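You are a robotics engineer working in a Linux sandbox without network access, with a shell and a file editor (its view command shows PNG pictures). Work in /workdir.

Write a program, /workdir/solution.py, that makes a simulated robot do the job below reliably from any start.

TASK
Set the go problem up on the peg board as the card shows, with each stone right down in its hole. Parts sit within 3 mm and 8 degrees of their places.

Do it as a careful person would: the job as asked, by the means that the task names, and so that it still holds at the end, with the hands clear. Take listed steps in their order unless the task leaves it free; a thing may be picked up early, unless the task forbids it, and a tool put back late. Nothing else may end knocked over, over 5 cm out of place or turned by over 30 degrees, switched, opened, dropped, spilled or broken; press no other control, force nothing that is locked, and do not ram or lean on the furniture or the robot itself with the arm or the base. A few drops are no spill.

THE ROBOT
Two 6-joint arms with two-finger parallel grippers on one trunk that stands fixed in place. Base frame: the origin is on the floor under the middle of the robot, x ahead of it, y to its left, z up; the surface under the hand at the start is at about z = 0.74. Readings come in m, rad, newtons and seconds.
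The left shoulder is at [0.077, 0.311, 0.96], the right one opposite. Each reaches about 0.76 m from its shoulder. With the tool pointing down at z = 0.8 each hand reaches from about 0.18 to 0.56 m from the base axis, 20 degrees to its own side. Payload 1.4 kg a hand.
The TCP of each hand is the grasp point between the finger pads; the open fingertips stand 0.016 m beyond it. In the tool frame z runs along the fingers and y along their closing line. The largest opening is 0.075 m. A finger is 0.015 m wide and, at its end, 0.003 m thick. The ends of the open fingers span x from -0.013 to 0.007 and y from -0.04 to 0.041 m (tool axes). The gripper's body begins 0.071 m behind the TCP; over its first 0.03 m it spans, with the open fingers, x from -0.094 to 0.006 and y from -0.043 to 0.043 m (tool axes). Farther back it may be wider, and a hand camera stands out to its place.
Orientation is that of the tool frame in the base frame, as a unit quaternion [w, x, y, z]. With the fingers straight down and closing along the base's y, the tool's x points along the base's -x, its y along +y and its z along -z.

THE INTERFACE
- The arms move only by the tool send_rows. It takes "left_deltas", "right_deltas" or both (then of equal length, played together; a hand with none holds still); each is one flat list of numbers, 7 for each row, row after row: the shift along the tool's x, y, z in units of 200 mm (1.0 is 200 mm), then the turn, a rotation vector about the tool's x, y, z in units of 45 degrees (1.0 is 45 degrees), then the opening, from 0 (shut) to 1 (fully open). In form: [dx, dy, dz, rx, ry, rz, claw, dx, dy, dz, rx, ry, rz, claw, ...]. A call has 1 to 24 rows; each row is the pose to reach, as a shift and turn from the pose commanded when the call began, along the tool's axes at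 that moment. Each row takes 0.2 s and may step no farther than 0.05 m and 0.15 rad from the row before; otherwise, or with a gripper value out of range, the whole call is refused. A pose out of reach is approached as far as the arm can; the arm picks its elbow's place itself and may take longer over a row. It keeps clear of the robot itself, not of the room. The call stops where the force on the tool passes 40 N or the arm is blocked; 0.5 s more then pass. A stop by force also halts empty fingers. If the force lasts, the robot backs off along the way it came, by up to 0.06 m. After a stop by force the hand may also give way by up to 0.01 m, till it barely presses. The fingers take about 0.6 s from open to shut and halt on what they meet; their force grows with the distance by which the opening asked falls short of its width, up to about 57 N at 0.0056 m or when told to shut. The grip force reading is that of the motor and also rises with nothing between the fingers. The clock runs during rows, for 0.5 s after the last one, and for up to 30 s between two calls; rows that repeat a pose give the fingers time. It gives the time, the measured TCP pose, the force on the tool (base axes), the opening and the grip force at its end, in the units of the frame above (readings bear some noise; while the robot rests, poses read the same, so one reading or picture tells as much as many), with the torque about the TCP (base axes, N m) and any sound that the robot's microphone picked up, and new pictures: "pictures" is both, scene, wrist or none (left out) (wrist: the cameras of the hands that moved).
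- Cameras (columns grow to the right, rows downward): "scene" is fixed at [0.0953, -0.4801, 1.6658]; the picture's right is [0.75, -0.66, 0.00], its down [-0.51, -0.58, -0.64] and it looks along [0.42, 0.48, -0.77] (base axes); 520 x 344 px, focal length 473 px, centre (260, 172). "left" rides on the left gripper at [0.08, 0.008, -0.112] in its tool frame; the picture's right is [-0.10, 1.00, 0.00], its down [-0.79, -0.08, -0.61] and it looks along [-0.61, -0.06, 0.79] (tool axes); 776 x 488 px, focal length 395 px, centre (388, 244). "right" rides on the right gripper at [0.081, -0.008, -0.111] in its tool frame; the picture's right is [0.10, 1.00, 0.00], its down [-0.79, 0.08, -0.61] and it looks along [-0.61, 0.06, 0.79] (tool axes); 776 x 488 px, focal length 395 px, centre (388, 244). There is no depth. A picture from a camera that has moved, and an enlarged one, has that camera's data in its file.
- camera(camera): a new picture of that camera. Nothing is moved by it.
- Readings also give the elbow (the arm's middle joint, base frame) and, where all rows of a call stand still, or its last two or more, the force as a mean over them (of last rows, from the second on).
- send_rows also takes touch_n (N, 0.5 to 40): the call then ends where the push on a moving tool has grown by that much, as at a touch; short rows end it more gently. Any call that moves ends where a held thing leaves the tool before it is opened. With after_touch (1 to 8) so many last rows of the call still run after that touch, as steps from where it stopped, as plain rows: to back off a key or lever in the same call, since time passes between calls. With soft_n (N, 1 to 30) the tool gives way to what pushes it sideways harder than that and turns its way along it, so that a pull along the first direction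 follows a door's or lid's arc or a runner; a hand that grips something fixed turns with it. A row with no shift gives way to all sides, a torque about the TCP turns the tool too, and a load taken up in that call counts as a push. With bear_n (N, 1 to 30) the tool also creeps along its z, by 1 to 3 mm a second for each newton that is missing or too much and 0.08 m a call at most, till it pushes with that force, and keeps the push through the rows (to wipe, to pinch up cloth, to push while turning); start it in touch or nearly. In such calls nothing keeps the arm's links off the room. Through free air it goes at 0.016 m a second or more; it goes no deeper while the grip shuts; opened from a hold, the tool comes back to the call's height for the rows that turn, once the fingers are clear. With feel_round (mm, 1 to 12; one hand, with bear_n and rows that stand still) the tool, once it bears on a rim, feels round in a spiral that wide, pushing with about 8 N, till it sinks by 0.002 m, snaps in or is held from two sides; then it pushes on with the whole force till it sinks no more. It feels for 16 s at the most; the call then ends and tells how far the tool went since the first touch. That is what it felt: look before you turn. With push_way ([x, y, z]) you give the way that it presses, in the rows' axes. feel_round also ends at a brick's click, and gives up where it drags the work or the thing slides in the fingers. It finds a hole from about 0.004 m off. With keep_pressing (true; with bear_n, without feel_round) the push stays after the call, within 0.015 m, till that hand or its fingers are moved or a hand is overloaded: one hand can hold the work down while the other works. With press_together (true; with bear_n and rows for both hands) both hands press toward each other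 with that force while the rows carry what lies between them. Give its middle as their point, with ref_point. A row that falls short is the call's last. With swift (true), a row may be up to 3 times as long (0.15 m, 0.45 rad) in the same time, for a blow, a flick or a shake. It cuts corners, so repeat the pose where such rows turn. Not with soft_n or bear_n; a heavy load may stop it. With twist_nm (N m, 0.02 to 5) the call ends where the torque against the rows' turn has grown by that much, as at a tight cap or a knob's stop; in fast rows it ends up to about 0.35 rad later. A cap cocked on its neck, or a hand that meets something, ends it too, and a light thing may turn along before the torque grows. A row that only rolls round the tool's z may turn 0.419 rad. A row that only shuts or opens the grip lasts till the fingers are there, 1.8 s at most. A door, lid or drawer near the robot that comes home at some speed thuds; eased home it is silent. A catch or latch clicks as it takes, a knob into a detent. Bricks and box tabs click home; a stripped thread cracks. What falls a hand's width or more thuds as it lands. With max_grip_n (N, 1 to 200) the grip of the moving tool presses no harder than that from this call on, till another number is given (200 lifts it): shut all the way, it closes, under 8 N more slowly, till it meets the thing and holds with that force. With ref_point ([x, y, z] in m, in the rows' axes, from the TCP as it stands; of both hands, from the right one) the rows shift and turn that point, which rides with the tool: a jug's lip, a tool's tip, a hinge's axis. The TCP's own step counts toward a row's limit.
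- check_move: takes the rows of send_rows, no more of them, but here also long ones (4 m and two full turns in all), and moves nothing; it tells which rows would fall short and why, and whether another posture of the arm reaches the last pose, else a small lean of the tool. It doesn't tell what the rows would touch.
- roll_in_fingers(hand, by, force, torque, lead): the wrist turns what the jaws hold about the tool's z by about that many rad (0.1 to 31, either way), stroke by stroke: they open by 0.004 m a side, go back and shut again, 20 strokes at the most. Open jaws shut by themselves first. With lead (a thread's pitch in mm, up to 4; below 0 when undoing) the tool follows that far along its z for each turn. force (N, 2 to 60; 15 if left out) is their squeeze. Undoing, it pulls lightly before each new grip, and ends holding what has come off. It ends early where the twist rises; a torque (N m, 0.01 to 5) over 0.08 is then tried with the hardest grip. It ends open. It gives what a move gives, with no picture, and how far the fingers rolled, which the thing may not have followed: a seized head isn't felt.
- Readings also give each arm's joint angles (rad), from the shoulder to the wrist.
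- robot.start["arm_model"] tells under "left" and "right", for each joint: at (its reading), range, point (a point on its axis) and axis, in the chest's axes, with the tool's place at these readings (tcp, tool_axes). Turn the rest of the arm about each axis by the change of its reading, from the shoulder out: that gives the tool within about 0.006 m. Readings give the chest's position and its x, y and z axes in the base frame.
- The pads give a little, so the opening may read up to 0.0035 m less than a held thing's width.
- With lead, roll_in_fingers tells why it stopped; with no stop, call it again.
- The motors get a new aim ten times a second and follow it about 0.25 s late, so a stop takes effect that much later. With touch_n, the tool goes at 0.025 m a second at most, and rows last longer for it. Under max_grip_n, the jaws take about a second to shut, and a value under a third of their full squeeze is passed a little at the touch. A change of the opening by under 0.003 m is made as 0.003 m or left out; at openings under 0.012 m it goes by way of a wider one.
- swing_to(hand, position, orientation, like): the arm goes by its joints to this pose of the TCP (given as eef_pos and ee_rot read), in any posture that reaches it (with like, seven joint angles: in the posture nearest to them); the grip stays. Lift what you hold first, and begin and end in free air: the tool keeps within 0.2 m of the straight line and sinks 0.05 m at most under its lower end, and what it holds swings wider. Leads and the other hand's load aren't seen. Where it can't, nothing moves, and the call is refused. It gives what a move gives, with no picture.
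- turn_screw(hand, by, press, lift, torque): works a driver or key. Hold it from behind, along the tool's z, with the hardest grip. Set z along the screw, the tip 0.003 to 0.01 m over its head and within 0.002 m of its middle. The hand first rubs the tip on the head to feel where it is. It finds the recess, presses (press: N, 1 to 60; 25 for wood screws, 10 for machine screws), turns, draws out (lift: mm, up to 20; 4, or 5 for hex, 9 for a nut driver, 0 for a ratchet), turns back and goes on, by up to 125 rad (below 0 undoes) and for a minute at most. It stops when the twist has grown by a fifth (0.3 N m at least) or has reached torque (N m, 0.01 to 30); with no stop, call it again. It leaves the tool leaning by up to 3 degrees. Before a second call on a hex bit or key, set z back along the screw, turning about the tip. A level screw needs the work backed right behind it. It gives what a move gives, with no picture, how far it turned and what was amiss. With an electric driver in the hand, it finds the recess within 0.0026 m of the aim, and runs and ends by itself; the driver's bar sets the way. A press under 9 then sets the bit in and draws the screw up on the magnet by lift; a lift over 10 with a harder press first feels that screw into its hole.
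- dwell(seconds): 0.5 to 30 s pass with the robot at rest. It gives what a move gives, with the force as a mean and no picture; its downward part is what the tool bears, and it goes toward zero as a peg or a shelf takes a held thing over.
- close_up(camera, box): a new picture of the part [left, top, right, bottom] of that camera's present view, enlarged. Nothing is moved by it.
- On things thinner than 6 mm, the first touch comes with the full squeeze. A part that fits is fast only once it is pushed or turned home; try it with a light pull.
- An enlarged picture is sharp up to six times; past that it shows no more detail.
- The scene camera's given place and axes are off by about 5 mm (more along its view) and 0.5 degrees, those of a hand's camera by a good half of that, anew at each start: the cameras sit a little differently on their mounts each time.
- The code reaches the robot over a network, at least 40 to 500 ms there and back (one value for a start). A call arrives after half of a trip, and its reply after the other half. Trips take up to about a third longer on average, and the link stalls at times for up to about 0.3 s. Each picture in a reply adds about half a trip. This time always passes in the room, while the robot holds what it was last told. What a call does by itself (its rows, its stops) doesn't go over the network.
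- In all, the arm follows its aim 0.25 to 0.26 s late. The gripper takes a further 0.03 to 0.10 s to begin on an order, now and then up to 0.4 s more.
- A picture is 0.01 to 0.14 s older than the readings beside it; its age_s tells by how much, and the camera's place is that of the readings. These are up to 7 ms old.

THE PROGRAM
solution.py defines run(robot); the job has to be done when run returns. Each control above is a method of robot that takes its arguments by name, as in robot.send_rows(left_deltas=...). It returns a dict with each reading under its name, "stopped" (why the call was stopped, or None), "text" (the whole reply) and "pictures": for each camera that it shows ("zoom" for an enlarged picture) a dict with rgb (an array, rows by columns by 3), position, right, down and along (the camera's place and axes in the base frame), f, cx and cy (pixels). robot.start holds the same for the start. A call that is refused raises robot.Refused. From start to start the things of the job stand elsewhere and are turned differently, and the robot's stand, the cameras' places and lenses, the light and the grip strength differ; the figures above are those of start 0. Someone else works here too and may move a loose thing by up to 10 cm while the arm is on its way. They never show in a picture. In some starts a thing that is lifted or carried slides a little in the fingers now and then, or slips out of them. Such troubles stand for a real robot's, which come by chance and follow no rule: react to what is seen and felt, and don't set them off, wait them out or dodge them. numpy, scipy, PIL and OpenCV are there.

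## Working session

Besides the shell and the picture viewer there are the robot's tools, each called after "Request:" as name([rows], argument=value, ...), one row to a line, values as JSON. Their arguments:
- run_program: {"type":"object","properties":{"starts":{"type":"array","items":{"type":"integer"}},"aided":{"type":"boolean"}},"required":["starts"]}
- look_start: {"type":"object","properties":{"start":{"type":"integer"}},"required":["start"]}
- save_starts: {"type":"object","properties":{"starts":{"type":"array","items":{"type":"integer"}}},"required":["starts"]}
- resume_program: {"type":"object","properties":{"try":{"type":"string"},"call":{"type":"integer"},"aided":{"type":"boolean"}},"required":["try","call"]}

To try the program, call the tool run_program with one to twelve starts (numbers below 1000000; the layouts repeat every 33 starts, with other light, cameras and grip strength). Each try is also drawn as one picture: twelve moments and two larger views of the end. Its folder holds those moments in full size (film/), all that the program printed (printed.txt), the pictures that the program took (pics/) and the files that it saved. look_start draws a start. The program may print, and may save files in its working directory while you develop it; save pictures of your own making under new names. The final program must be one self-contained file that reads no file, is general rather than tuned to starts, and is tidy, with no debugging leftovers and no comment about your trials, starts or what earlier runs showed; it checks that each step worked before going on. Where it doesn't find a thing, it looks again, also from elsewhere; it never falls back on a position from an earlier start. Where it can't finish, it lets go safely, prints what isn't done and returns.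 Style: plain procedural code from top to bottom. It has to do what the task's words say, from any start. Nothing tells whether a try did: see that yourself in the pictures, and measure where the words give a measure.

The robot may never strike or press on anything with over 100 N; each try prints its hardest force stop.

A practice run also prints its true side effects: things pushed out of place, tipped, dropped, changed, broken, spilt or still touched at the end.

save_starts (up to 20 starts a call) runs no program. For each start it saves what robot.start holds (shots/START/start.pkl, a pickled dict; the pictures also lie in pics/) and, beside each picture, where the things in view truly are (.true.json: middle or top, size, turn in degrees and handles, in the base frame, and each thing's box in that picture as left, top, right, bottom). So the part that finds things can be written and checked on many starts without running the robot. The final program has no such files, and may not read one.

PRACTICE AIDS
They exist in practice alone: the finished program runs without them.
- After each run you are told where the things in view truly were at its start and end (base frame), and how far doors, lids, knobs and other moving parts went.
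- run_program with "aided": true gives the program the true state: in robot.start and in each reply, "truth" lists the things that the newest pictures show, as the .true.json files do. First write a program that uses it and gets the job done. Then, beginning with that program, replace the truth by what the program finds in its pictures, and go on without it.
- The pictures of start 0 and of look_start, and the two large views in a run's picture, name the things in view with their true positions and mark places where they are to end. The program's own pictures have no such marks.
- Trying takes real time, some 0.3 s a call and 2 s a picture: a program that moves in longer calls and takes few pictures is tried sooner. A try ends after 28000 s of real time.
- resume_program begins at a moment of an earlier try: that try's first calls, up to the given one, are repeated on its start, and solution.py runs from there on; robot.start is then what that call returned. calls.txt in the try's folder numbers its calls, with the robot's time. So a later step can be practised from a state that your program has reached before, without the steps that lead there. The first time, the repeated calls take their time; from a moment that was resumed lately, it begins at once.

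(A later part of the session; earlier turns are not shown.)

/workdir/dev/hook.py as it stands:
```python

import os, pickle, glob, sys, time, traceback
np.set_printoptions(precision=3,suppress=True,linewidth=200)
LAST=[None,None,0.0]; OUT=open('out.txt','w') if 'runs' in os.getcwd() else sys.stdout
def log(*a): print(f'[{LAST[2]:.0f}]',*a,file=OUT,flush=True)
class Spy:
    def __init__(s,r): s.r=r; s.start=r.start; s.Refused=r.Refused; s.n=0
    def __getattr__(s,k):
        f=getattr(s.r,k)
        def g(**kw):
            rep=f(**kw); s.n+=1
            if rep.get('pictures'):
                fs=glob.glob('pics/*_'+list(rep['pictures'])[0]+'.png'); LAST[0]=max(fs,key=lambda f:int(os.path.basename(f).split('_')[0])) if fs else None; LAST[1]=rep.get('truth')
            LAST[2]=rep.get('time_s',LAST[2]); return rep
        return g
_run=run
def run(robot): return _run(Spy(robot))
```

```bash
    cost, k = best_pose(arm, (p, tool), costs + 2.5 * hidden ** 2 + 0.05 * RANDOM.random(len(p)), gaps, stone)
    return (cost, None, None) if k is None else (cost, (offsets[k], R[k]), gaps[k])
E
cat > dev/p5.py <<'E'


# ------------------------------------------------------------------------------------------ moving stones

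def trim_of(arm, view):
    """What has to be added to the model's joint angles for the arm to get there, as seen from this view."""
    return arm["aim"] - motor_joints(arm, tool_in(arm, view))


def along_sight(view, point, z):
    """The shift along the line of sight that takes the point to the height z."""
    return at_height(view, project(view, point), z) - point


def refind(arm, stone, slack):
    """Looks at a resting stone and updates its pose. Returns the view."""
    centre, R = stone["pose"]
    view = close_up(arm, look(arm), centre, 0.07)
    pose = slide_outline(view, stone["pose"], slack)[1], R
    for reach in (1.5 * MM, 0.5 * MM):
        pose = fit_stone(view, pose, 4 * MM, 0.01 * DEG if stone["seated"] else 3 * DEG, reach)
    fit, size = stone_match(view, pose)
    log('refind',stone['colour'],'match %.2f size %.0f'%(fit/max(size,1),size),'off',(pose[0]-centre)/MM,'axis %.1f'%(np.arccos(min(1,pose[1][:,2]@R[:,2]))/DEG),'B' if view['on_board'] is not None else '-',LAST[0])  # DEV
    if fit < 0.27 * max(size, 45) or pose[1][:, 2] @ R[:, 2] < np.cos(12 * DEG) or abs(pose[0][2] - centre[2]) > 7 * MM:
        raise Trouble(f"a {stone['colour']} stone is not where it was")
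    stone["pose"] = pose[0] + along_sight(view, pose[0], centre[2]) * (0.6 if view["on_board"] is None else 1), R
    return view


def see_held(arm):
    """Looks at the stone in the fingers and updates its pose in the tool frame. Returns the view."""
    held, view = arm["held"], look(arm)
    tool = tool_in(arm, view)
    expected = compose(tool, held["pose"])
    view = close_up(arm, view, expected[0] - 4 * MM * expected[1][:, 2], 0.055)
    best = -np.inf, 0, None
    for axes in ([expected[1][:, 2]], all_axes(260)):
        guesses = [(*slide_outline(view, with_axis(expected[0], axis), 7 * MM), axis) for axis in axes]
        for _, centre, axis in sorted(guesses, key=lambda guess: -guess[0])[:5]:
            pose = centre, turn(np.cross(expected[1][:, 2], axis)) @ expected[1] if len(axes) == 1 else with_axis(centre, axis)[1]
            for reach in (2 * MM, 0.8 * MM, 0.4 * MM):
                pose = fit_stone(view, pose, 4 * MM, 8 * DEG, reach)
            best = max(best, (*stone_match(view, pose), pose), key=lambda result: result[0])
        if best[0] > 0.42 * max(best[1], 60):
            break
    fit, size, pose = best
    new = compose(inverse(tool), (pose[0] + held["depth"] * unit(pose[0] - view["pose"][0]), pose[1]))
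    log('held',held['colour'],'match %.2f size %.0f'%(fit/max(size,1),size),'at',new[0]/MM,'lean',np.array(lean_in_hand(new))/DEG,'gap %.1f'%(arm['gap']/MM),'full' if len(axes)>1 else '',LAST[0])  # DEV
    if fit < 0.27 * max(size, 45) or np.linalg.norm(new[0] - 12 * MM * UP) > 15 * MM:
        raise Trouble("no stone shows between the fingers")
    held["pose"] = new
    return view


def pick(arm, stone, grip, gap):
    """Takes hold of the stone with the tool at the pose grip in the stone's frame, and lifts it."""
    goal = motor_joints(arm, compose(stone["pose"], grip))
    travel(use(arm), rise(arm, goal)[-1], gap)
    view = refind(arm, stone, 9 * MM)
    for _ in range(4):
        goal = motor_joints(arm, compose(stone["pose"], grip)) + trim_of(arm, view)
        above = rise(arm, goal)[::-1]
        if height_over_things(arm, arm["aim"]) < -10 * MM:
            move(arm, rise(arm, arm["aim"]), step=0.012)
        settle(arm, above[0], above[1:-2])
        move(arm, above[-2:] + [goal], step=0.005, rest=1)
        view = refind(arm, stone, 4 * MM)
        tool = tool_in(arm, view)
        miss = compose(stone["pose"], grip)[0] - tool[0]
        log('grip miss',(miss@tool[1])/MM,'z %.1f'%(miss[2]/MM),'read-aim',(pose_at(arm['base'],arm['read'])[0]-pose_at(arm['base'],arm['aim'])[0])/MM)  # DEV
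        if abs(miss[2]) < 1.3 * MM and np.all(np.abs(miss @ tool[1]) < [2 * MM, 1.5 * MM, 2.5 * MM]):
            break
    else:
        raise Trouble("the fingers did not get to the stone")
    send(arm, [arm["aim"]] * 4, 0.008)
    WORLD["stones"] = [other for other in WORLD["stones"] if other is not stone]
    if not 11 * MM < arm["gap"] < 27 * MM:
        raise Trouble("the fingers shut on nothing")
    centre, R = compose(inverse(tool), stone["pose"])
    arm["held"] = {"colour": stone["colour"], "pose": (centre * [1, 0, 1], R), "depth": 0.0}
    log('shut gap %.1f'%(arm['gap']/MM),'expect',centre/MM,np.array(lean_in_hand((centre,R)))/DEG)  # DEV
    up = rise(arm, arm["aim"])
    move(arm, up + up[-1:], step=0.005)
    see_held(arm)


def let_go(arm, gap):
    """Opens the fingers and rises clear of the stone."""
    arm["held"] = None
    send(arm, [arm["aim"]] * 3, gap)
    move(arm, rise(arm, arm["aim"]), step=0.008)


def joints_for(arm, pose, height):
    """The model's joint angles that hold the stone so high over the pose."""
    return motor_joints(arm, holding((pose[0] + height * UP, pose[1]), arm["held"]["pose"]))


def set_in(arm, hole):
    """Sets the held stone in the hole and checks that it sits right down."""
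    held, hover, board = arm["held"], PEG_TIP - SEATED + 4 * MM, None
    for attempt in range(10):
        if WORLD["board"] is not board:
            board = WORLD["board"]
            _, seat, gap = plan_setting(arm, held["pose"], hole)
            if seat is None:
                return False
            travel(arm, joints_for(arm, seat, hover + 8 * MM))
        view = see_held(arm)
        if view["on_board"] is None:
            board = None
        if WORLD["board"] is not board:
            continue
        now, trim = compose(tool_in(arm, view), held["pose"]), trim_of(arm, view)
        seat = seat[0], turn(np.cross(now[1][:, 2], UP)) @ now[1]
        miss = placed(now, -PEG_TIP * UP) - hole_place(hole)
        log('hover miss',miss/MM,'tilt %.1f'%(tilt_of(now)/DEG),'trim',trim/DEG)  # DEV
        if np.linalg.norm(miss[:2]) > 0.6 * MM or tilt_of(now) > 2.5 * DEG or miss[2] > 7 * MM:
            settle(arm, joints_for(arm, seat, hover) + trim)
            continue
        before = tool_in(arm, view)[0]
        depth = miss[2] + PEG_TIP - SEATED
        for part in (miss[2] + 6 * MM, depth - miss[2] - 5.5 * MM):
            rep = move(arm, straight(arm, arm["aim"], -part * UP), step=0.002, rest=1)
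            view = see_held(arm)
            now = compose(tool_in(arm, view), held["pose"])
            miss = placed(now, -PEG_TIP * UP) - hole_place(hole)
            log('down',miss/MM,'tilt %.1f'%(tilt_of(now)/DEG),'tool',(tool_in(arm,view)[0]-before)/MM,'F',rep[arm['name']+'_force'],'read-aim',(pose_at(arm['base'],arm['read'])[0]-pose_at(arm['base'],arm['aim'])[0])/MM)  # DEV
            if miss[2] > -3 * MM:
                break
        else:
            let_go(arm, gap)
            stone = new_stone(held["colour"], seat)
            settle(arm, arm["aim"])
            note(stone)
            refind(arm, stone, 4 * MM)
            return True
        settle(arm, joints_for(arm, seat, hover) + trim)
    return False


def lay_down(arm):
    """Lays the held stone on free table and looks how it has come to lie."""
    pose = plan_laying(arm, arm["held"]["pose"])
    log('lay at',pose[0],'tilt %.0f'%(tilt_of(pose)/DEG))  # DEV
    travel(arm, joints_for(arm, pose, 20 * MM))
    view = see_held(arm)
    now = compose(tool_in(arm, view), arm["held"]["pose"])
    drop = now[0][2] - TABLE_Z - resting_height(tilt_of(now))
    move(arm, straight(arm, arm["aim"], -drop * UP), step=0.004, rest=1)
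    let_go(arm, arm["gap"] + 10 * MM)
    stone = inspect(now[0] - drop * UP)
    if stone is None:
        raise Trouble("a stone that was laid down is not there")
    note(stone)


def put_away(arm, hole):
    """Brings the held stone a step nearer to the hole: into it, into a spare hole, or onto the table."""
    lean, askew = lean_in_hand(arm["held"]["pose"])
    if LEAST_LEAN - 8 * DEG < lean < 48 * DEG and askew < 20 * DEG:
        if any(set_in(arm, place) for place in [hole] + spare_holes()[:3]):
            return
    lay_down(arm)


# ------------------------------------------------------------------------------------------------ the job

def sight_board(arm, place, heading, slant):
    """Looks at the board from about this pose and fits the arms anew. Returns the worst misfit."""
    pose = np.array(place), tool_turn(heading * DEG * arm["side"], slant * DEG)
    while joint_room(arm, motor_joints(arm, pose)) < 0.1 and np.linalg.norm((arm["base"] - pose[0])[:2]) > 0.25:
        pose[0][:2] += 0.01 * unit((arm["base"] - pose[0])[:2])
    tips = arm["fingertips"] is None and len(arm["sightings"]) >= 3
    travel(use(arm), motor_joints(arm, pose), FULL_OPENING if tips else IDLE_OPENING)
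    view = look(arm)
    if tips:
        find_fingertips(arm, view)
    if view["on_board"] is None:
        return 0.0
    if WORLD["board"] is None:
        move_board(compose(view["pose"], inverse(view["on_board"])))
    balance_colours(arm, view)
    arm["sightings"].append((arm["aim"], view["on_board"]))
    return fit_arms()


def calibrate(robot):
    """Finds the board and the errors of both arms. It begins anew if the sightings disagree, as when the board is moved."""
    for attempt in range(4):
        WORLD.update(board=None, calibrated=False)
        for name, arm in ARMS.items():
            arm.update({key: value for key, value in new_arm(robot, name).items() if key in CALIBRATED})
        misfit = 0.0
        for arm in ARMS.values():
            for x, y, z in ((0.4, 0.12, 0.9), (0.44, 0.02, 0.88), (0.36, 0.2, 0.9), (0.34, 0, 0.88)):
                if WORLD["board"] is None:
                    sight_board(arm, (x, y * arm["side"], z), -25, 5)
            for x, y, z, heading, slant in CALIBRATION_VIEWS:
                if WORLD["board"] is not None and misfit < 5:
                    misfit = sight_board(arm, WORLD["board"][0] + [x, y * arm["side"], z], heading, slant)
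            log(arm['name'],'misfit %.1f'%misfit,len(arm['sightings']),'joint',arm['joint_error']/DEG,'tips',arm['fingertips'] is not None,WORLD['board'] and WORLD['board'][0])  # DEV
        if misfit < 5 and all(len(arm["sightings"]) >= 5 and arm["fingertips"] is not None for arm in ARMS.values()):
            break
    else:
        raise Trouble("the board was not found")
    WORLD["calibrated"] = True
    for arm in ARMS.values():
        picture = robot.start["pictures"][arm["name"]]
        arm["lens"] = lens_of(picture)
        arm["free"] = free_mask(arm, arm["lens"], picture["rgb"].shape[:2], 30 * MM)


def read_problem():
    """Reads the card from as many sides as it takes to see every point of its diagram."""
    points = {}
    for height, aside, heading, slant in ((0.93, 0.1, 10, 63), (0.95, 0.16, 12, 68), (0.93, 0.02, 15, 66), (0.97, 0.2, 0, 55)):
        for arm in list(ARMS.values())[::-1]:
            place = [min(WORLD["board"][0][0] - 0.13, 0.42), WORLD["board"][0][1] + aside * arm["side"], height]
            q = motor_joints(arm, (np.array(place), tool_turn(heading * DEG * arm["side"], slant * DEG)))
            if joint_room(arm, q) > 0.05:
                travel(use(arm), q, IDLE_OPENING)
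                points.update(read_card(arm, look(arm)))
            if len(points) == 81:
                return {hole: colour for hole, colour in sorted(points.items()) if colour}
    raise Trouble("the card could not be read")


def open_holes():
    """The holes of the problem that lack their stone."""
    set_up = {stone["hole"]: stone["colour"] for stone in WORLD["stones"]}
    return [hole for hole, colour in WORLD["wanted"].items() if set_up.get(hole) != colour]


def next_move():
    """The arm, stone, grip, opening and hole for the next move, or None."""
    spare = [stone for stone in WORLD["stones"] if WORLD["wanted"].get(stone["hole"]) != stone["colour"]]

    def urgency(stone):
        failures = sum(np.linalg.norm(place - stone["pose"][0]) < 15 * MM for place in WORLD["failures"])
        in_rack = stone["seated"] and not stone["hole"]
        return failures, in_rack, not stone["hole"], np.linalg.norm(stone["pose"][0] - WORLD["last_place"])

    for stone in sorted(spare, key=urgency):
        others = [other["pose"][0] for other in WORLD["stones"] if other is not stone] + [np.zeros(3)]
        holes = [hole for hole in open_holes() if WORLD["wanted"][hole] == stone["colour"]
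                 and np.linalg.norm(others - hole_place(hole), axis=1).min() > 24 * MM]
        for hole in holes:
            plans = [(*plan_grip(arm, stone, hole), arm) for arm in ARMS.values()
                     if np.linalg.norm((arm["base"] - stone["pose"][0])[:2]) < 0.72]
            cost, grip, gap, arm = min(plans, key=lambda plan: plan[0], default=(np.inf, None, None, None))
            if cost < np.inf:
                log('PLAN',stone['colour'],stone['pose'][0],'tilt %.0f'%(tilt_of(stone['pose'])/DEG),'->',hole_name(hole),arm['name'],'cost %.2f'%cost,'lean',np.array(lean_in_hand(inverse(grip)))/DEG,'gap %.0f'%(gap/MM))  # DEV
                return arm, stone, grip, gap, hole
            if not stone["hole"]:
                break
    return None


def recover(arm):
    """Puts down or lets go of whatever is in the fingers and rises."""
    try:
        if arm["held"] and arm["gap"] > 11 * MM:
            lay_down(arm)
    except Trouble as trouble:
        print(trouble)
    let_go(arm, max(arm["gap"] + 6 * MM, 24 * MM) if arm["held"] or arm["gap"] < 11 * MM else arm["opening"])


def set_problem_up():
    """Moves stones till a fresh look over the table finds nothing more to do."""
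    survey(0)
    fresh, searches = True, 0
    for _ in range(MOST_MOVES):
        log('stones',' '.join(s['colour'][0]+(hole_name(s['hole']) if s['hole'] else 'R' if s['seated'] else '%.0f'%(tilt_of(s['pose'])/DEG)) for s in WORLD['stones']),'racks',len(WORLD['racks']))  # DEV
        step = next_move()
        if step is None:
            if fresh and not open_holes() or searches > 3:
                return
            searches += bool(open_holes())
            survey(searches)
            fresh = True
            continue
        arm, stone, grip, gap, hole = step
        place, fresh = stone["pose"][0], False
        try:
            pick(arm, stone, grip, gap)
            put_away(arm, hole)
        except Trouble as trouble:
            print(trouble)
            log('TROUBLE',trouble)  # DEV
            WORLD["failures"].append(place)
            recover(arm)
            survey(0)
        WORLD["last_place"] = true_pose(arm, arm["aim"])[0]


def run(robot):
    WORLD.update(board=None, calibrated=False, card=None, racks=[], stones=[], wanted={}, failures=[], surveys=0,
                 last_place=np.zeros(3))
    ARMS.update({name: new_arm(robot, name) for name in ("left", "right")})
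    try:
        calibrate(robot)
        WORLD["wanted"] = read_problem()
        set_problem_up()
    except Trouble as trouble:
        print(trouble)
    for arm in ARMS.values():
        park(arm)
    missing = open_holes()
    print("not set: " + " ".join(map(hole_name, missing)) if missing else "the problem is set up")
E
python3 - <<'E'
s=open('/workdir/dev/p1.py').read()
s=s.replace('''CARRY_Z = 0.795
''','''CARRY_Z = 0.795
PARKED = np.array([0.55, 0.0, 1.7, 1.35, 0, 0])
IDLE_OPENING = 0.014
''')
s=s.replace('''ARMS = {}
''','''# Where the tool looks at the board from to calibrate: x, y (to the arm's side) and z from the board, heading, slant.
CALIBRATION_VIEWS = [(-0.12, 0.1, 0.15, -25, 8), (-0.11, 0.05, 0.11, -80, 10), (-0.09, 0.04, 0.07, -20, 35),
                     (-0.1, 0.03, 0.08, -25, 0), (-0.1, -0.02, 0.1, 50, 5), (-0.03, -0.02, 0.07, -15, 25),
                     (-0.07, 0.17, 0.08, -75, 0), (0.02, 0.17, 0.08, -50, 25)]
CALIBRATED = ("base_error", "joint_error", "mount", "fingertips", "sightings")
LEAST_LEAN = 5 * DEG
MOST_MOVES = 90

RANDOM = np.random.default_rng(0)
ARMS = {}
''')
open('/workdir/dev/p1.py','w').write(s)
s=open('/workdir/dev/p2.py').read()
s=s.replace('''def find_fingertips(arm):''','''def find_fingertips(arm, view):''').replace('''    view = look(arm)
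    tool = tool_in(arm, view)
    tips =''','''    tool = tool_in(arm, view)
    tips =''')
open('/workdir/dev/p2.py','w').write(s)
s=open('/workdir/dev/ds.py').read()
s=s.replace('def view_of(','def rec_view(').replace('view_of(','rec_view(').replace("p[1-4]","p[1-5]")
s=s.replace("        a['balance']=","        a['held']=None; a['aim']=a['read']; a['lens']=dict(f=395,centre=np.array([387.5,243.5])); a['free']=free_mask(a,a['lens'],(488,776),.03); a['balance']=")
s=s.replace("stones=[])","stones=[],wanted={h:c for c,L in (('black','B2 B4 C3 D3 E1 E2'),('white','B6 C4 C5 E3 E4 F2 G3')) for h in [('ABCDEFGHJ'.index(n[0]),int(n[1])-1) for n in L.split()]},failures=[],surveys=0,last_place=np.zeros(3))")
s+="def log(*a): print(*a)\nLAST=[None]*3\n"
open('/workdir/dev/ds.py','w').write(s)
E
sed -i 's/view_of(/rec_view(/g' dev/e_stone.py dev/e_survey.py
cat > dev/build.sh <<'E'
#!/bin/sh
# dev build: with logging; "final": without
cd /workdir
if [ "$1" = final ]; then cat dev/p[1-5].py | grep -v '# DEV$' > solution.py; else cat dev/p[1-5].py $1 dev/hook.py > solution.py; fi
python3 -m py_compile solution.py && wc -l solution.py
E
chmod +x dev/build.sh
cat > dev/e_plan.py <<'E'
exec(open('/workdir/dev/ds.py').read())
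for d in RUNS[int(sys.argv[1])::2]:
    D=load(d)
    for r in D['views']:
        if r['tag']=='card':
            close_up=lambda a,v,p,w:v
            read_card(None,rec_view(D,r))
    vs=[rec_view(D,r) for r in D['views'] if r['tag']=='survey']; WORLD['racks']=find_racks(vs); t0=time.time()
    places=[p for p,s in stone_places(vs) if s>.47]; S=[seated_stone(vs,p) for p in places]; WORLD['stones']=[s for s in S if s]
    print(d[-2:],'card',WORLD['card'] is not None,'seated',''.join(s['colour'][0] for s in S if s),'of',''.join(t['name'][0] for t in {tuple(np.round(t['centre'],2)):t for r in D['views'] for t in (r.get('truth') or []) if 'go stone' in t['name'] and t['centre'][2]>.76}.values()),'%.1fs'%(time.time()-t0))
    Z=[r for r in D['views'] if r['tag']=='zoom']
    for k in range(0,len(Z),3):
        zs=[rec_view(D,Z[k+i]) for i in (2,0,1)]; c=to_world(D,Z[k]['stone']['centre']); c[2]=.752; pose,m=resting_stone(zs,c); note(new_stone(colour_of(zs,pose[0]),pose)); assert WORLD['stones'][-1]['colour']==Z[k]['stone']['name'][:5]
    pickle.dump(dict(WORLD),open(d+'/world.pkl','wb'))
    for s in WORLD['stones']:
        if s['seated']: continue
        t0=time.time(); arm=nearer_arms(s['pose'][0])[0]; hole=[h for h,c in WORLD['wanted'].items() if c==s['colour']][2]; cost,grip,gap=plan_grip(arm,s,hole)
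        print('   ',s['colour'],'%3.0f'%(tilt_of(s['pose'])/DEG),'cost %.2f'%cost,grip and (np.array(lean_in_hand(inverse(grip)))/DEG,gap,'room %.1f'%(clearances([a[None] for a in compose(s['pose'],grip)],gap,s).min()/MM)),'%.1fs'%(time.time()-t0),end=' ')
        if cost>1.6 and grip: t0=time.time(); p=plan_laying(arm,inverse(grip)); print('lay',p[0],'%.0f'%(tilt_of(p)/DEG),'%.1fs'%(time.time()-t0),end='')
        print(flush=True)
E
export OMP_NUM_THREADS=1; (python3 dev/e_plan.py 0 > /tmp/o0 2>&1 & python3 dev/e_plan.py 1 > /tmp/o1 2>&1; wait); cat /tmp/o0 /tmp/o1 | sed 's/np.float64//g; s/array//g' | cut -c1-150
```

```text
t7 card True seated bbbbbwwwww of bbbbbwwwww 3.2s
    white  59 cost 1.16 (([37.5,  0. ]), (0.026000000000000002), 'room 1.8') 0.2s 
    white  90 cost 1.65 (([-72.5,   0. ]), (0.026000000000000002), 'room 2.6') 0.2s lay [ 0.27 -0.08  0.75] 58 0.1s
    black   1 cost 0.30 (([22.5,  0. ]), (0.026000000000000002), 'room 4.1') 0.2s 
35 card True seated bbbbbbwwww of bbbbbbwwwwww 3.1s
    white 123 cost 1.76 (([-92.5,   0. ]), (0.026000000000000002), 'room 2.7') 0.1s lay [ 0.34 -0.14  0.75] 58 0.5s
41 card True seated bbbbbwwwww of bbbbbwwwww 3.2s
    white   1 cost 0.39 (([27.5,  0. ]), (0.026000000000000002), 'room 8.4') 0.1s 
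    white 122 cost 2.30 (([-92.5,   0. ]), (0.026000000000000002), 'room 2.5') 0.1s lay [ 0.34 -0.14  0.75] 58 0.3s
    black  59 cost 0.43 (([37.5,  0. ]), (0.026000000000000002), 'room 4.3') 0.2s 
45 card True seated bbbbwwwwww of bbbbwwwwww 3.1s
    white 180 cost 3.25 (([-157.5,    0. ]), (0.026000000000000002), 'room 1.6') 0.1s lay [ 0.27 -0.14  0.75] 123 0.4s
    black   1 cost 0.30 (([22.5,  0. ]), (0.026000000000000002), 'room 3.9') 0.2s 
    black  91 cost 1.62 (([92.5,  0. ]), (0.026000000000000002), 'room 3.9') 0.2s lay [0.305 0.08  0.75 ] 58 0.1s
52 card True seated bbbbbbwwwww of bbbbbbwwwww 3.2s
    white  90 cost 1.63 (([82.5,  0. ]), (0.026000000000000002), 'room 3.3') 0.1s lay [ 0.305 -0.08   0.75 ] 58 0.1s
    white  99 cost 1.89 (([-72.5,   0. ]), (0.026000000000000002), 'room 1.9') 0.1s lay [ 0.305 -0.08   0.75 ] 58 0.1s
60 card True seated bbbbwwwwww of bbbbwwwwww 3.0s
    white   0 cost 0.59 (([37.5,  0. ]), (0.026000000000000002), 'room 10.7') 0.1s 
    black  99 cost 2.72 (([-67.5,   0. ]), (0.022), 'room 2.0') 0.3s lay [0.34 0.08 0.75] 58 0.2s
    black 179 cost 3.25 (([-157.5,    0. ]), (0.026000000000000002), 'room 1.7') 0.2s lay [0.305 0.14  0.75 ] 123 0.3s
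65 card True seated bbbbbwwww of bbbbbwwww 2.9s
    white 180 cost 3.25 (([-157.5,    0. ]), (0.026000000000000002), 'room 1.6') 0.1s lay [ 0.305 -0.14   0.75 ] 123 0.3s
    white 180 cost 4.16 (([-142.5,    0. ]), (0.026000000000000002), 'room 0.6') 0.3s lay [ 0.305 -0.08   0.75 ] 123 0.1s
    white   1 cost 0.47 (([32.5,  0. ]), (0.026000000000000002), 'room 3.3') 0.1s 
    black 180 cost 3.35 (([-157.5,    0. ]), (0.026000000000000002), 'room 1.6') 0.2s lay [0.305 0.14  0.75 ] 123 0.3s
18 card True seated bbbwwwwww of bbbbwwwwww 3.1s
    white   1 cost 0.32 (([22.5,  0. ]), (0.026000000000000002), 'room 4.7') 0.2s 
    black 124 cost 2.61 (([122.5,   0. ]), (0.026000000000000002), 'room 4.6') 0.2s lay [0.305 0.08  0.75 ] 123 0.2s
    black 135 cost 4.31 (([137.5,   0. ]), (0.022), 'room 1.4') 0.3s lay [0.305 0.08  0.75 ] 123 0.2s
38 card True seated bbbbbwwwwww of bbbbbwwwwww 3.3s
    white   1 cost 0.30 (([22.5,  0. ]), (0.026000000000000002), 'room 7.0') 0.2s 
    black  57 cost 1.62 (([-37.5,   0. ]), (0.026000000000000002), 'room 6.3') 0.2s lay [0.27 0.08 0.75] 58 0.1s
43 card True seated bbwwwww of bbwwwww 2.9s
    white 179 cost 3.23 (([-157.5,    0. ]), (0.026000000000000002), 'room 1.6') 0.2s lay [ 0.305 -0.14   0.75 ] 123 0.3s
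    white 122 cost 2.34 (([-92.5,   0. ]), (0.026000000000000002), 'room 2.3') 0.1s lay [ 0.305 -0.14   0.75 ] 58 0.2s
    black   0 cost 0.30 (([22.5,  0. ]), (0.026000000000000002), 'room 12.4') 0.2s 
    black   1 cost 0.33 (([17.5,  0. ]), (0.026000000000000002), 'room 3.4') 0.2s 
    black   2 cost 0.31 (([22.5,  0. ]), (0.026000000000000002), 'room 5.3') 0.2s 
    black   2 cost 0.32 (([22.5,  0. ]), (0.026000000000000002), 'room 3.4') 0.2s 
48 card True seated bbbb of bbbbwwww 2.7s
    white   1 cost 0.53 (([32.5,  0. ]), (0.026000000000000002), 'room 2.6') 0.1s 
    white   1 cost 0.47 (([32.5,  0. ]), (0.026000000000000002), 'room 3.2') 0.1s 
    white   1 cost 0.75 (([32.5,  0. ]), (0.026000000000000002), 'room 2.1') 0.1s 
    black   2 cost 0.30 (([22.5,  0. ]), (0.026000000000000002), 'room 9.6') 0.2s 
    black 179 cost 3.24 (([-157.5,    0. ]), (0.026000000000000002), 'room 1.7') 0.2s lay [0.305 0.14  0.75 ] 123 0.4s
57 card True seated bbbbwwwwwww of bbbbbwwwwwww 3.0s
    black 161 cost 3.50 (([-157.5,    0. ]), (0.026000000000000002), 'room 2.8') 0.2s lay [0.34 0.14 0.75] 123 0.2s
64 card True seated bbbbbwwwww of bbbbbwwwwww 2.9s
    white 122 cost 2.66 (([-117.5,    0. ]), (0.026000000000000002), 'room 3.2') 0.1s lay [ 0.34 -0.08  0.75] 123 0.2s
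    black  90 cost 1.62 (([-82.5,   0. ]), (0.026000000000000002), 'room 3.4') 0.2s lay [0.34 0.08 0.75] 58 0.2s
```

```bash
cd /workdir; dev/build.sh
```

```text
1539 solution.py
```

Request:
run_program(starts=[36,40])

```text
start 36: the program ran to its end; ended at 1315 s after 783 calls; force stops 0; side effects: none; picture: runs/009_start36/film.png
truly, at the start (base frame, m): go board middle [0.492, -0.024, 0.75], turned -82.0 degrees; black go stone middle [0.435, 0.276, 0.752], turned 177.0 degrees; black go stone middle [0.455, 0.2, 0.762], turned 97.0 degrees; black go stone middle [0.493, 0.249, 0.762], turned 97.0 degrees; black go stone middle [0.499, 0.206, 0.762], turned 97.0 degrees; black go stone middle [0.537, 0.255, 0.762], turned 97.0 degrees; black go stone middle [0.543, 0.211, 0.762], turned 97.0 degrees; white go stone middle [0.456, -0.238, 0.762], turned 90.0 degrees; white go stone middle [0.456, -0.282, 0.762], turned 90.0 degrees; white go stone middle [0.5, -0.238, 0.762], turned 90.0 degrees; white go stone middle [0.5, -0.282, 0.762], turned 90.0 degrees; white go stone middle [0.544, -0.238, 0.762], turned 90.0 degrees; white go stone middle [0.544, -0.282, 0.762], turned 90.0 degrees; white go stone middle [0.588, -0.238, 0.762], turned 90.0 degrees; black stone rack middle [0.518, 0.23, 0.75], turned -83.0 degrees; white stone rack middle [0.522, -0.26, 0.75], turned -90.0 degrees
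truly, at the end (base frame, m): go board middle [0.493, -0.024, 0.75], turned -82.0 degrees; black go stone middle [0.391, 0.052, 0.761], turned 166.0 degrees; black go stone middle [0.45, 0.06, 0.761], turned 46.0 degrees; black go stone middle [0.374, -0.041, 0.761], turned 54.0 degrees; black go stone middle [0.425, 0.026, 0.761], turned 53.0 degrees; black go stone middle [0.404, -0.037, 0.761], turned 30.0 degrees; black go stone middle [0.429, -0.003, 0.761], turned -172.0 degrees; white go stone middle [0.509, 0.07, 0.761], turned -152.0 degrees; white go stone middle [0.463, -0.029, 0.761], turned 68.0 degrees; white go stone middle [0.454, 0.031, 0.761], turned 55.0 degrees; white go stone middle [0.408, -0.067, 0.761], turned 82.0 degrees; white go stone middle [0.484, 0.036, 0.761], turned 173.0 degrees; white go stone middle [0.442, -0.092, 0.761], turned 155.0 degrees; white go stone middle [0.433, -0.033, 0.761], turned 116.0 degrees; white stone rack middle [0.52, -0.259, 0.75], turned -90.0 degrees; black stone rack middle [0.518, 0.231, 0.75], turned -83.0 degrees
the problem is set up

start 40: the program ran to its end; ended at 989 s after 531 calls; force stops 1, the hardest at 40 N; side effects: none; picture: runs/009_start40/film.png
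truly, at the start (base frame, m): go board middle [0.493, -0.067, 0.75], turned -92.0 degrees; black go stone middle [0.425, 0.187, 0.762], turned 91.0 degrees; black go stone middle [0.426, 0.143, 0.762], turned 91.0 degrees; black go stone middle [0.443, 0.221, 0.752], turned -30.0 degrees; black go stone middle [0.47, 0.144, 0.762], turned 91.0 degrees; black go stone middle [0.513, 0.189, 0.762], turned 91.0 degrees; black go stone middle [0.514, 0.145, 0.762], turned 91.0 degrees; white go stone middle [0.436, -0.298, 0.762], turned 98.0 degrees; white go stone middle [0.428, -0.429, 0.747], turned 90.0 degrees; white go stone middle [0.48, -0.292, 0.762], turned 98.0 degrees; white go stone middle [0.486, -0.335, 0.762], turned 98.0 degrees; white go stone middle [0.526, -0.245, 0.749], turned 14.0 degrees; white go stone middle [0.529, -0.33, 0.762], turned 98.0 degrees; white go stone middle [0.567, -0.28, 0.762], turned 98.0 degrees; white stone rack middle [0.505, -0.311, 0.75], turned -82.0 degrees; black stone rack middle [0.492, 0.166, 0.75], turned -89.0 degrees
truly, at the end (base frame, m): go board middle [0.493, -0.067, 0.75], turned -92.0 degrees; black go stone middle [0.425, 0.187, 0.762], turned 91.0 degrees; black go stone middle [0.426, 0.143, 0.762], turned 91.0 degrees; black go stone middle [0.285, -0.203, 0.747], turned 56.0 degrees; black go stone middle [0.47, 0.144, 0.762], turned 91.0 degrees; black go stone middle [0.513, 0.189, 0.762], turned 91.0 degrees; black go stone middle [0.514, 0.145, 0.762], turned 91.0 degrees; white go stone middle [0.436, -0.298, 0.762], turned 98.0 degrees; white go stone middle [0.526, 0.022, 0.761], turned 30.0 degrees; white go stone middle [0.48, -0.292, 0.762], turned 98.0 degrees; white go stone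 middle [0.486, -0.335, 0.762], turned 98.0 degrees; white go stone middle [0.279, -0.085, 0.747], turned 38.0 degrees; white go stone middle [0.529, -0.33, 0.762], turned 98.0 degrees; white go stone middle [0.567, -0.28, 0.762], turned 98.0 degrees; white stone rack middle [0.505, -0.311, 0.75], turned -82.0 degrees; black stone rack middle [0.492, 0.166, 0.75], turned -89.0 degrees
a stone that was laid down is not there
a black stone is not where it was
the right arm stopped: stopped in row 12 (right hand): the force on the tool passed its limit at 40 N (the readings are from after the stop); the commanded pose is now the measured one
not set: B2 B4 B6 C3 C4 C5 D3 E1 E2 E3 E4 F2 G3
```

```bash
cd /workdir; wc -l runs/009_start*/out.txt; head -62 runs/009_start36/out.txt | cut -c1-190
```

```text
  366 runs/009_start36/out.txt
   67 runs/009_start40/out.txt
  433 total
[45] left misfit 1.6 9 joint [ 0.    -0.393  0.413 -2.323 -0.653  1.04 ] tips True [ 0.502 -0.026  0.76 ]
[93] right misfit 1.8 8 joint [-0.098 -0.155 -0.379 -1.705 -1.254 -0.389] tips True [ 0.502 -0.026  0.76 ]
[234] stones bR bR bR bR wR bR wR wR wR wR wR wR b0 racks 2
[234] PLAN black [0.443 0.275 0.756] tilt 0 -> B2 left cost 0.38 lean [27.5  0. ] gap 26
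[241] refind black match 0.52 size 117 off [-1.25  -2.135 -4.761] axis 0.7 - pics/129_zoom.png
[248] refind black match 0.49 size 131 off [ 2.195 -3.408 -3.988] axis 2.1 - pics/134_zoom.png
[248] grip miss [1.035 1.857 1.259] z -1.6 read-aim [-0.839 -1.979  2.521]
[257] refind black match 0.51 size 130 off [-1.339 -3.966 -1.453] axis 2.3 - pics/139_zoom.png
[257] grip miss [-1.699 -1.79   1.528] z -0.6 read-aim [ 1.187 -1.276  1.925]
[266] refind black match 0.49 size 130 off [ 1.598 -1.494 -0.663] axis 2.2 - pics/145_zoom.png
[266] grip miss [-0.785  1.397  0.7  ] z -0.3 read-aim [-0.575 -0.985  1.62 ]
[269] shut gap 16.2 expect [ 0.715  1.397 14.945] [27.5  0. ]
[273] held black match 0.55 size 84 at [-0.714 -0.149 17.438] lean [27.863  0.941] gap 16.2  pics/149_zoom.png
[278] held black match 0.57 size 85 at [-0.268 -0.099 16.254] lean [29.09   1.635] gap 16.2  pics/153_zoom.png
[278] hover miss [ 2.04   2.314 12.164] tilt 1.7 trim [-0.119 -0.377  0.55  -0.442 -0.219  0.371]
[282] held black match 0.57 size 86 at [-0.284 -0.137 16.305] lean [28.827  1.087] gap 16.2  pics/156_zoom.png
[282] hover miss [-0.948  0.343  5.253] tilt 0.7 trim [-0.099 -0.086  0.411 -0.575 -0.303  0.054]
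[286] held black match 0.55 size 86 at [-0.228 -0.103 16.246] lean [28.611  0.796] gap 16.2  pics/159_zoom.png
[286] hover miss [-0.384  0.164  5.543] tilt 0.5 trim [-0.183  0.239  0.204 -0.598 -0.098  0.163]
[289] held black match 0.59 size 64 at [-0.144 -0.11  16.26 ] lean [26.766  1.496] gap 16.2  pics/162_zoom.png
[289] down [ 0.315 -1.541 -4.289] tilt 2.6 tool [ 0.457 -1.121 -9.831] F [-0.4, 0.2, 3.8] read-aim [-0.393 -1.915  3.542]
[292] held black match 0.55 size 59 at [ 0.155 -0.076 15.567] lean [30.049  0.653] gap 16.2  pics/166_zoom.png
[292] down [  0.062  -0.295 -10.773] tilt 0.8 tool [  0.445  -1.348 -16.768] F [-2.9, 1.5, 0.8] read-aim [-0.682 -2.822  2.16 ]
[300] refind black match 0.56 size 60 off [ 0.239 -2.242 -2.141] axis 0.0 B pics/171_zoom.png
[300] stones bR bR bR bR wR bR wR wR wR wR wR wR bB2 racks 2
[300] PLAN black [0.461 0.199 0.766] tilt 0 -> B4 left cost 0.57 lean [22.5  0. ] gap 26
[308] refind black match 0.58 size 52 off [ 5.244  1.116 -4.397] axis 0.0 - pics/176_zoom.png
[314] refind black match 0.61 size 56 off [ 2.353  1.124 -2.26 ] axis 0.0 - pics/180_zoom.png
[314] grip miss [-0.256 -0.084  1.084] z -0.9 read-aim [-0.343 -1.828  1.538]
[317] shut gap 16.3 expect [ 1.244 -0.084 15.048] [22.5  0. ]
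[321] held black match 0.57 size 82 at [ 0.248 -0.066 16.438] lean [22.206  0.621] gap 16.3  pics/184_zoom.png
[327] held black match 0.57 size 81 at [-0.085 -0.019 16.82 ] lean [22.824  0.268] gap 16.3  pics/188_zoom.png
[327] hover miss [ 0.199  1.27  13.922] tilt 1.0 trim [-0.219  0.128  0.405 -0.827  0.25   0.317]
[331] held black match 0.58 size 81 at [ 0.102 -0.003 16.576] lean [22.405  0.131] gap 16.3  pics/191_zoom.png
[331] hover miss [-0.372 -0.191  3.984] tilt 0.6 trim [-0.093  0.261  0.071 -0.452 -0.004  0.131]
[334] held black match 0.58 size 62 at [ 0.121 -0.011 16.596] lean [21.512  0.007] gap 16.3  pics/194_zoom.png
[334] down [ 1.189 -0.508 -5.933] tilt 1.6 tool [ 1.327 -0.186 -9.903] F [-2.4, 2.7, 1.2] read-aim [-0.087 -0.824  2.165]
[338] held black match 0.29 size 75 at [ 1.832 -1.347 15.823] lean [39.171  3.227] gap 16.3 full pics/197_zoom.png
[338] down [ -5.646  -0.105 -11.229] tilt 16.5 tool [  1.528  -0.224 -15.876] F [0.5, -1.1, 4.1] read-aim [ 0.323 -0.931  1.581]
[346] refind black match 0.56 size 56 off [ 1.943 -0.788 -2.063] axis 0.0 B pics/203_zoom.png
[346] stones bR bR bR bR wR wR wR wR wR wR wR bB2 bB4 racks 2
[346] PLAN black [0.504 0.204 0.766] tilt 0 -> C3 left cost 0.57 lean [22.5  0. ] gap 26
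[353] refind black match 0.59 size 54 off [ 3.335  3.325 -3.781] axis 0.0 - pics/206_zoom.png
[359] refind black match 0.59 size 56 off [ 0.215  2.047 -2.533] axis 0.0 - pics/210_zoom.png
[359] grip miss [0.493 0.271 0.893] z -1.0 read-aim [ 0.398 -2.234  1.911]
[363] shut gap 16.3 expect [ 1.993  0.271 14.857] [22.5  0. ]
[366] held black match 0.59 size 83 at [ 1.189  0.009 16.142] lean [21.768  0.11 ] gap 16.3  pics/215_zoom.png
[372] held black match 0.58 size 84 at [ 1.058 -0.035 16.255] lean [22.133  0.205] gap 16.3  pics/218_zoom.png
[372] hover miss [-0.554  0.854 11.77 ] tilt 0.7 trim [-0.123  0.057 -0.119 -0.03   0.229  0.215]
[376] held black match 0.59 size 85 at [ 1.22  -0.038 15.919] lean [24.14   0.379] gap 16.3  pics/221_zoom.png
[376] hover miss [ 0.345 -0.43   5.013] tilt 2.0 trim [-0.194  0.02   0.129 -0.218  0.181  0.164]
[380] held black match 0.57 size 63 at [ 1.211 -0.037 16.052] lean [21.135  0.764] gap 16.3  pics/224_zoom.png
[380] down [ 0.96   0.682 -6.209] tilt 1.3 tool [  0.121   0.267 -11.098] F [-0.7, 0.9, 1.4] read-aim [-1.242 -0.415  1.406]
[383] held black match 0.50 size 44 at [ 1.057 -0.064 16.262] lean [21.985  0.103] gap 16.3 full pics/227_zoom.png
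[383] down [  1.562   0.541 -11.865] tilt 0.3 tool [  0.581   0.418 -16.606] F [0.0, 0.2, 1.1] read-aim [-0.833 -0.323  1.717]
[391] refind black match 0.57 size 56 off [ 2.062  1.07  -2.137] axis 0.0 B pics/233_zoom.png
[391] stones bR bR bR wR wR wR wR wR wR wR bB2 bB4 bC3 racks 2
[391] PLAN black [0.548 0.209 0.766] tilt 0 -> D3 left cost 0.57 lean [22.5  0. ] gap 26
[401] refind black match 0.55 size 50 off [ 4.505 -1.531 -5.403] axis 0.0 - pics/237_zoom.png
[408] refind black match 0.54 size 54 off [ 0.17  -3.782 -2.752] axis 0.0 - pics/242_zoom.png
[408] grip miss [-0.848 -0.339  1.543] z -1.1 read-aim [ 0.049 -0.506  2.752]
[411] shut gap 16.7 expect [ 0.652 -0.339 15.507] [22.5  0. ]
```

```bash
cd /workdir; cat runs/009_start40/out.txt | cut -c1-190
```

```text
[41] left misfit 4.3 9 joint [-0.    -0.     0.559  2.564 -0.207  0.857] tips True [ 0.481 -0.068  0.76 ]
[84] right misfit 4.3 8 joint [ 0.867 -0.903  1.282  0.263 -2.179  0.832] tips True [ 0.485 -0.064  0.76 ]
[264] stones bR bR bR bR bR wR wR wR wR w59 wR w90 racks 2
[264] PLAN white [ 0.519 -0.239  0.749] tilt 90 -> B6 right cost 1.65 lean [-77.5   0. ] gap 26
[275] refind white match 0.55 size 123 off [-0.12  -1.043 -0.274] axis 0.6 - pics/164_zoom.png
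[281] refind white match 0.53 size 116 off [ 0.782  0.181 -1.183] axis 0.8 - pics/169_zoom.png
[281] grip miss [0.817 0.723 0.302] z -0.5 read-aim [-0.542 -0.625  1.624]
[283] shut gap 16.2 expect [ 0.817  0.723 11.302] [-77.5   0. ]
[287] held white match 0.58 size 65 at [-0.359  0.036 11.979] lean [-78.881   0.061] gap 16.2  pics/173_zoom.png
[287] lay at [ 0.27 -0.08  0.75] tilt 58
[292] held white match 0.37 size 63 at [-0.156 -0.003 11.632] lean [-79.652   0.03 ] gap 16.2 full pics/176_zoom.png
[315] stones bR bR bR bR bR wR wR wR wR w59 wR w58 racks 2
[315] PLAN white [ 0.272 -0.08   0.75 ] tilt 58 -> B6 right cost 0.37 lean [27.5  0. ] gap 26
[325] refind white match 0.29 size 129 off [ 0.264 -0.206 -1.649] axis 0.7 B pics/196_zoom.png
[331] refind white match 0.32 size 131 off [2.05  1.149 4.173] axis 0.5 - pics/201_zoom.png
[331] grip miss [-3.045 -0.811  2.978] z -4.1 read-aim [-1.523 -0.39   1.279]
[338] refind white match 0.32 size 129 off [-0.456 -0.061  2.13 ] axis 0.3 - pics/206_zoom.png
[338] grip miss [ 0.208  0.519 -0.864] z 0.9 read-aim [-0.322 -0.973  2.101]
[341] shut gap 16.5 expect [ 1.708  0.519 13.381] [27.5  0. ]
[345] held white match 0.47 size 79 at [ 2.359 -0.01  11.961] lean [27.168  0.078] gap 16.2  pics/210_zoom.png
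[345] lay at [ 0.27 -0.08  0.75] tilt 58
[348] held white match 0.50 size 79 at [ 2.176  0.005 12.275] lean [27.133  0.219] gap 16.2  pics/214_zoom.png
[369] TROUBLE a stone that was laid down is not there
[573] stones bR bR bR bR bR wR wR wR wR wR w59 w58 b179 racks 2
[573] PLAN white [ 0.42  -0.425  0.75 ] tilt 59 -> B6 right cost 1.20 lean [37.5  0. ] gap 26
[588] refind white match 0.54 size 134 off [ 2.54  -1.784 -1.922] axis 0.2 - pics/348_zoom.png
[594] refind white match 0.41 size 143 off [ 1.014  0.134 -2.117] axis 0.5 - pics/352_zoom.png
[594] grip miss [ 0.076 -0.437  1.111] z -0.8 read-aim [-2.454 -1.504  2.976]
[596] shut gap 16.5 expect [ 1.576 -0.437 15.909] [37.5  0. ]
[600] held white match 0.54 size 104 at [ 1.19   0.026 16.454] lean [37.314  0.236] gap 16.5  pics/356_zoom.png
[608] held white match 0.43 size 106 at [ 0.886  0.065 16.971] lean [37.156  0.66 ] gap 16.5  pics/360_zoom.png
[608] hover miss [-0.773 -2.829 11.516] tilt 0.3 trim [ 0.144  0.255 -0.323 -0.355 -0.09  -0.749]
[611] held white match 0.43 size 106 at [ 0.867  0.131 16.979] lean [37.043  0.246] gap 16.5  pics/363_zoom.png
[611] hover miss [-0.37   0.099  3.978] tilt 0.3 trim [ 0.154  0.425 -0.728  0.036 -0.184 -0.6  ]
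[614] held white match 0.46 size 76 at [ 1.373  0.014 16.189] lean [37.251  0.44 ] gap 16.5  pics/366_zoom.png
[614] down [-0.098 -0.09  -6.4  ] tilt 1.1 tool [  0.902   0.489 -10.729] F [-1.6, -1.0, 1.6] read-aim [ 1.876 -1.89   3.341]
[616] held white match 0.40 size 76 at [ 1.128  0.057 16.571] lean [36.89   0.219] gap 16.5 full pics/369_zoom.png
[616] down [  1.001   2.836 -11.058] tilt 0.8 tool [  1.558   2.957 -15.252] F [0.0, -0.8, 3.0] read-aim [ 1.988 -1.481  3.882]
[623] refind white match 0.51 size 107 off [ 0.33   0.361 -0.203] axis 0.0 B pics/375_zoom.png
[623] stones bR bR bR bR bR wR wR wR wR wR w58 b179 wB6 racks 2
[623] PLAN black [0.511 0.269 0.748] tilt 179 -> B2 left cost 3.25 lean [-157.5    0. ] gap 26
[639] refind black match 0.45 size 141 off [-0.523 -0.659 -5.656] axis 0.2 - pics/381_zoom.png
[645] refind black match 0.49 size 143 off [ 1.258 -6.039 -4.097] axis 0.8 - pics/385_zoom.png
[645] grip miss [-1.675  0.266  2.435] z -1.6 read-aim [-0.33  -0.245  1.948]
[654] refind black match 0.49 size 143 off [ 1.156 -4.605 -2.421] axis 0.9 - pics/391_zoom.png
[654] grip miss [-1.991  0.358  1.839] z -1.0 read-aim [-0.853 -0.301  2.175]
[656] shut gap 16.5 expect [-1.991  0.358 12.839] [-157.5    0. ]
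[660] held black match 0.57 size 91 at [-1.871 -0.043 12.698] lean [-157.671    0.203] gap 16.5  pics/395_zoom.png
[660] lay at [0.27 0.08 0.75] tilt 123
[669] held black match 0.57 size 89 at [-2.002 -0.064 12.794] lean [-157.814    0.132] gap 16.5  pics/399_zoom.png
[692] stones bR bR bR bR bR wR wR wR wR wR w58 wB6 b122 racks 2
[692] PLAN black [0.279 0.077 0.75 ] tilt 122 -> B2 right cost 1.75 lean [-92.5   0. ] gap 26
[705] refind black match 0.46 size 141 off [ 1.36   1.612 -2.213] axis 1.9 B pics/418_zoom.png
[711] refind black match 0.56 size 127 off [1.764 3.862 3.457] axis 1.9 - pics/422_zoom.png
[711] grip miss [-1.523 -0.478  3.143] z -2.0 read-aim [ 1.231 -0.09   2.15 ]
[719] refind black match 0.49 size 129 off [-2.97  -3.48   0.156] axis 3.0 - pics/427_zoom.png
[719] grip miss [ 3.733 -0.701 -2.197] z 0.1 read-aim [ 0.527 -0.371  3.767]
[726] refind black match 0.57 size 127 off [ 0.466  0.828 -0.171] axis 2.3 - pics/432_zoom.png
[726] grip miss [-0.556  0.31   0.395] z -0.1 read-aim [ 0.915 -0.701  3.582]
[729] shut gap 16.5 expect [-0.556  0.31  11.395] [-92.5   0. ]
[733] held black match 0.59 size 77 at [-0.588  0.038 11.149] lean [-92.496   0.229] gap 16.5  pics/437_zoom.png
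[733] lay at [ 0.27 -0.2   0.75] tilt 58
[741] held black match 0.58 size 78 at [-0.725  0.075 11.449] lean [-92.92    0.698] gap 16.5  pics/441_zoom.png
[759] stones bR bR bR bR bR wR wR wR wR wR w58 wB6 b58 racks 2
[759] PLAN black [ 0.278 -0.201  0.75 ] tilt 58 -> B2 right cost 0.41 lean [32.5  0. ] gap 26
[764] refind black match -0.06 size 112 off [2.628 7.843 0.855] axis 6.7 - pics/458_zoom.png
[764] TROUBLE a black stone is not where it was
```

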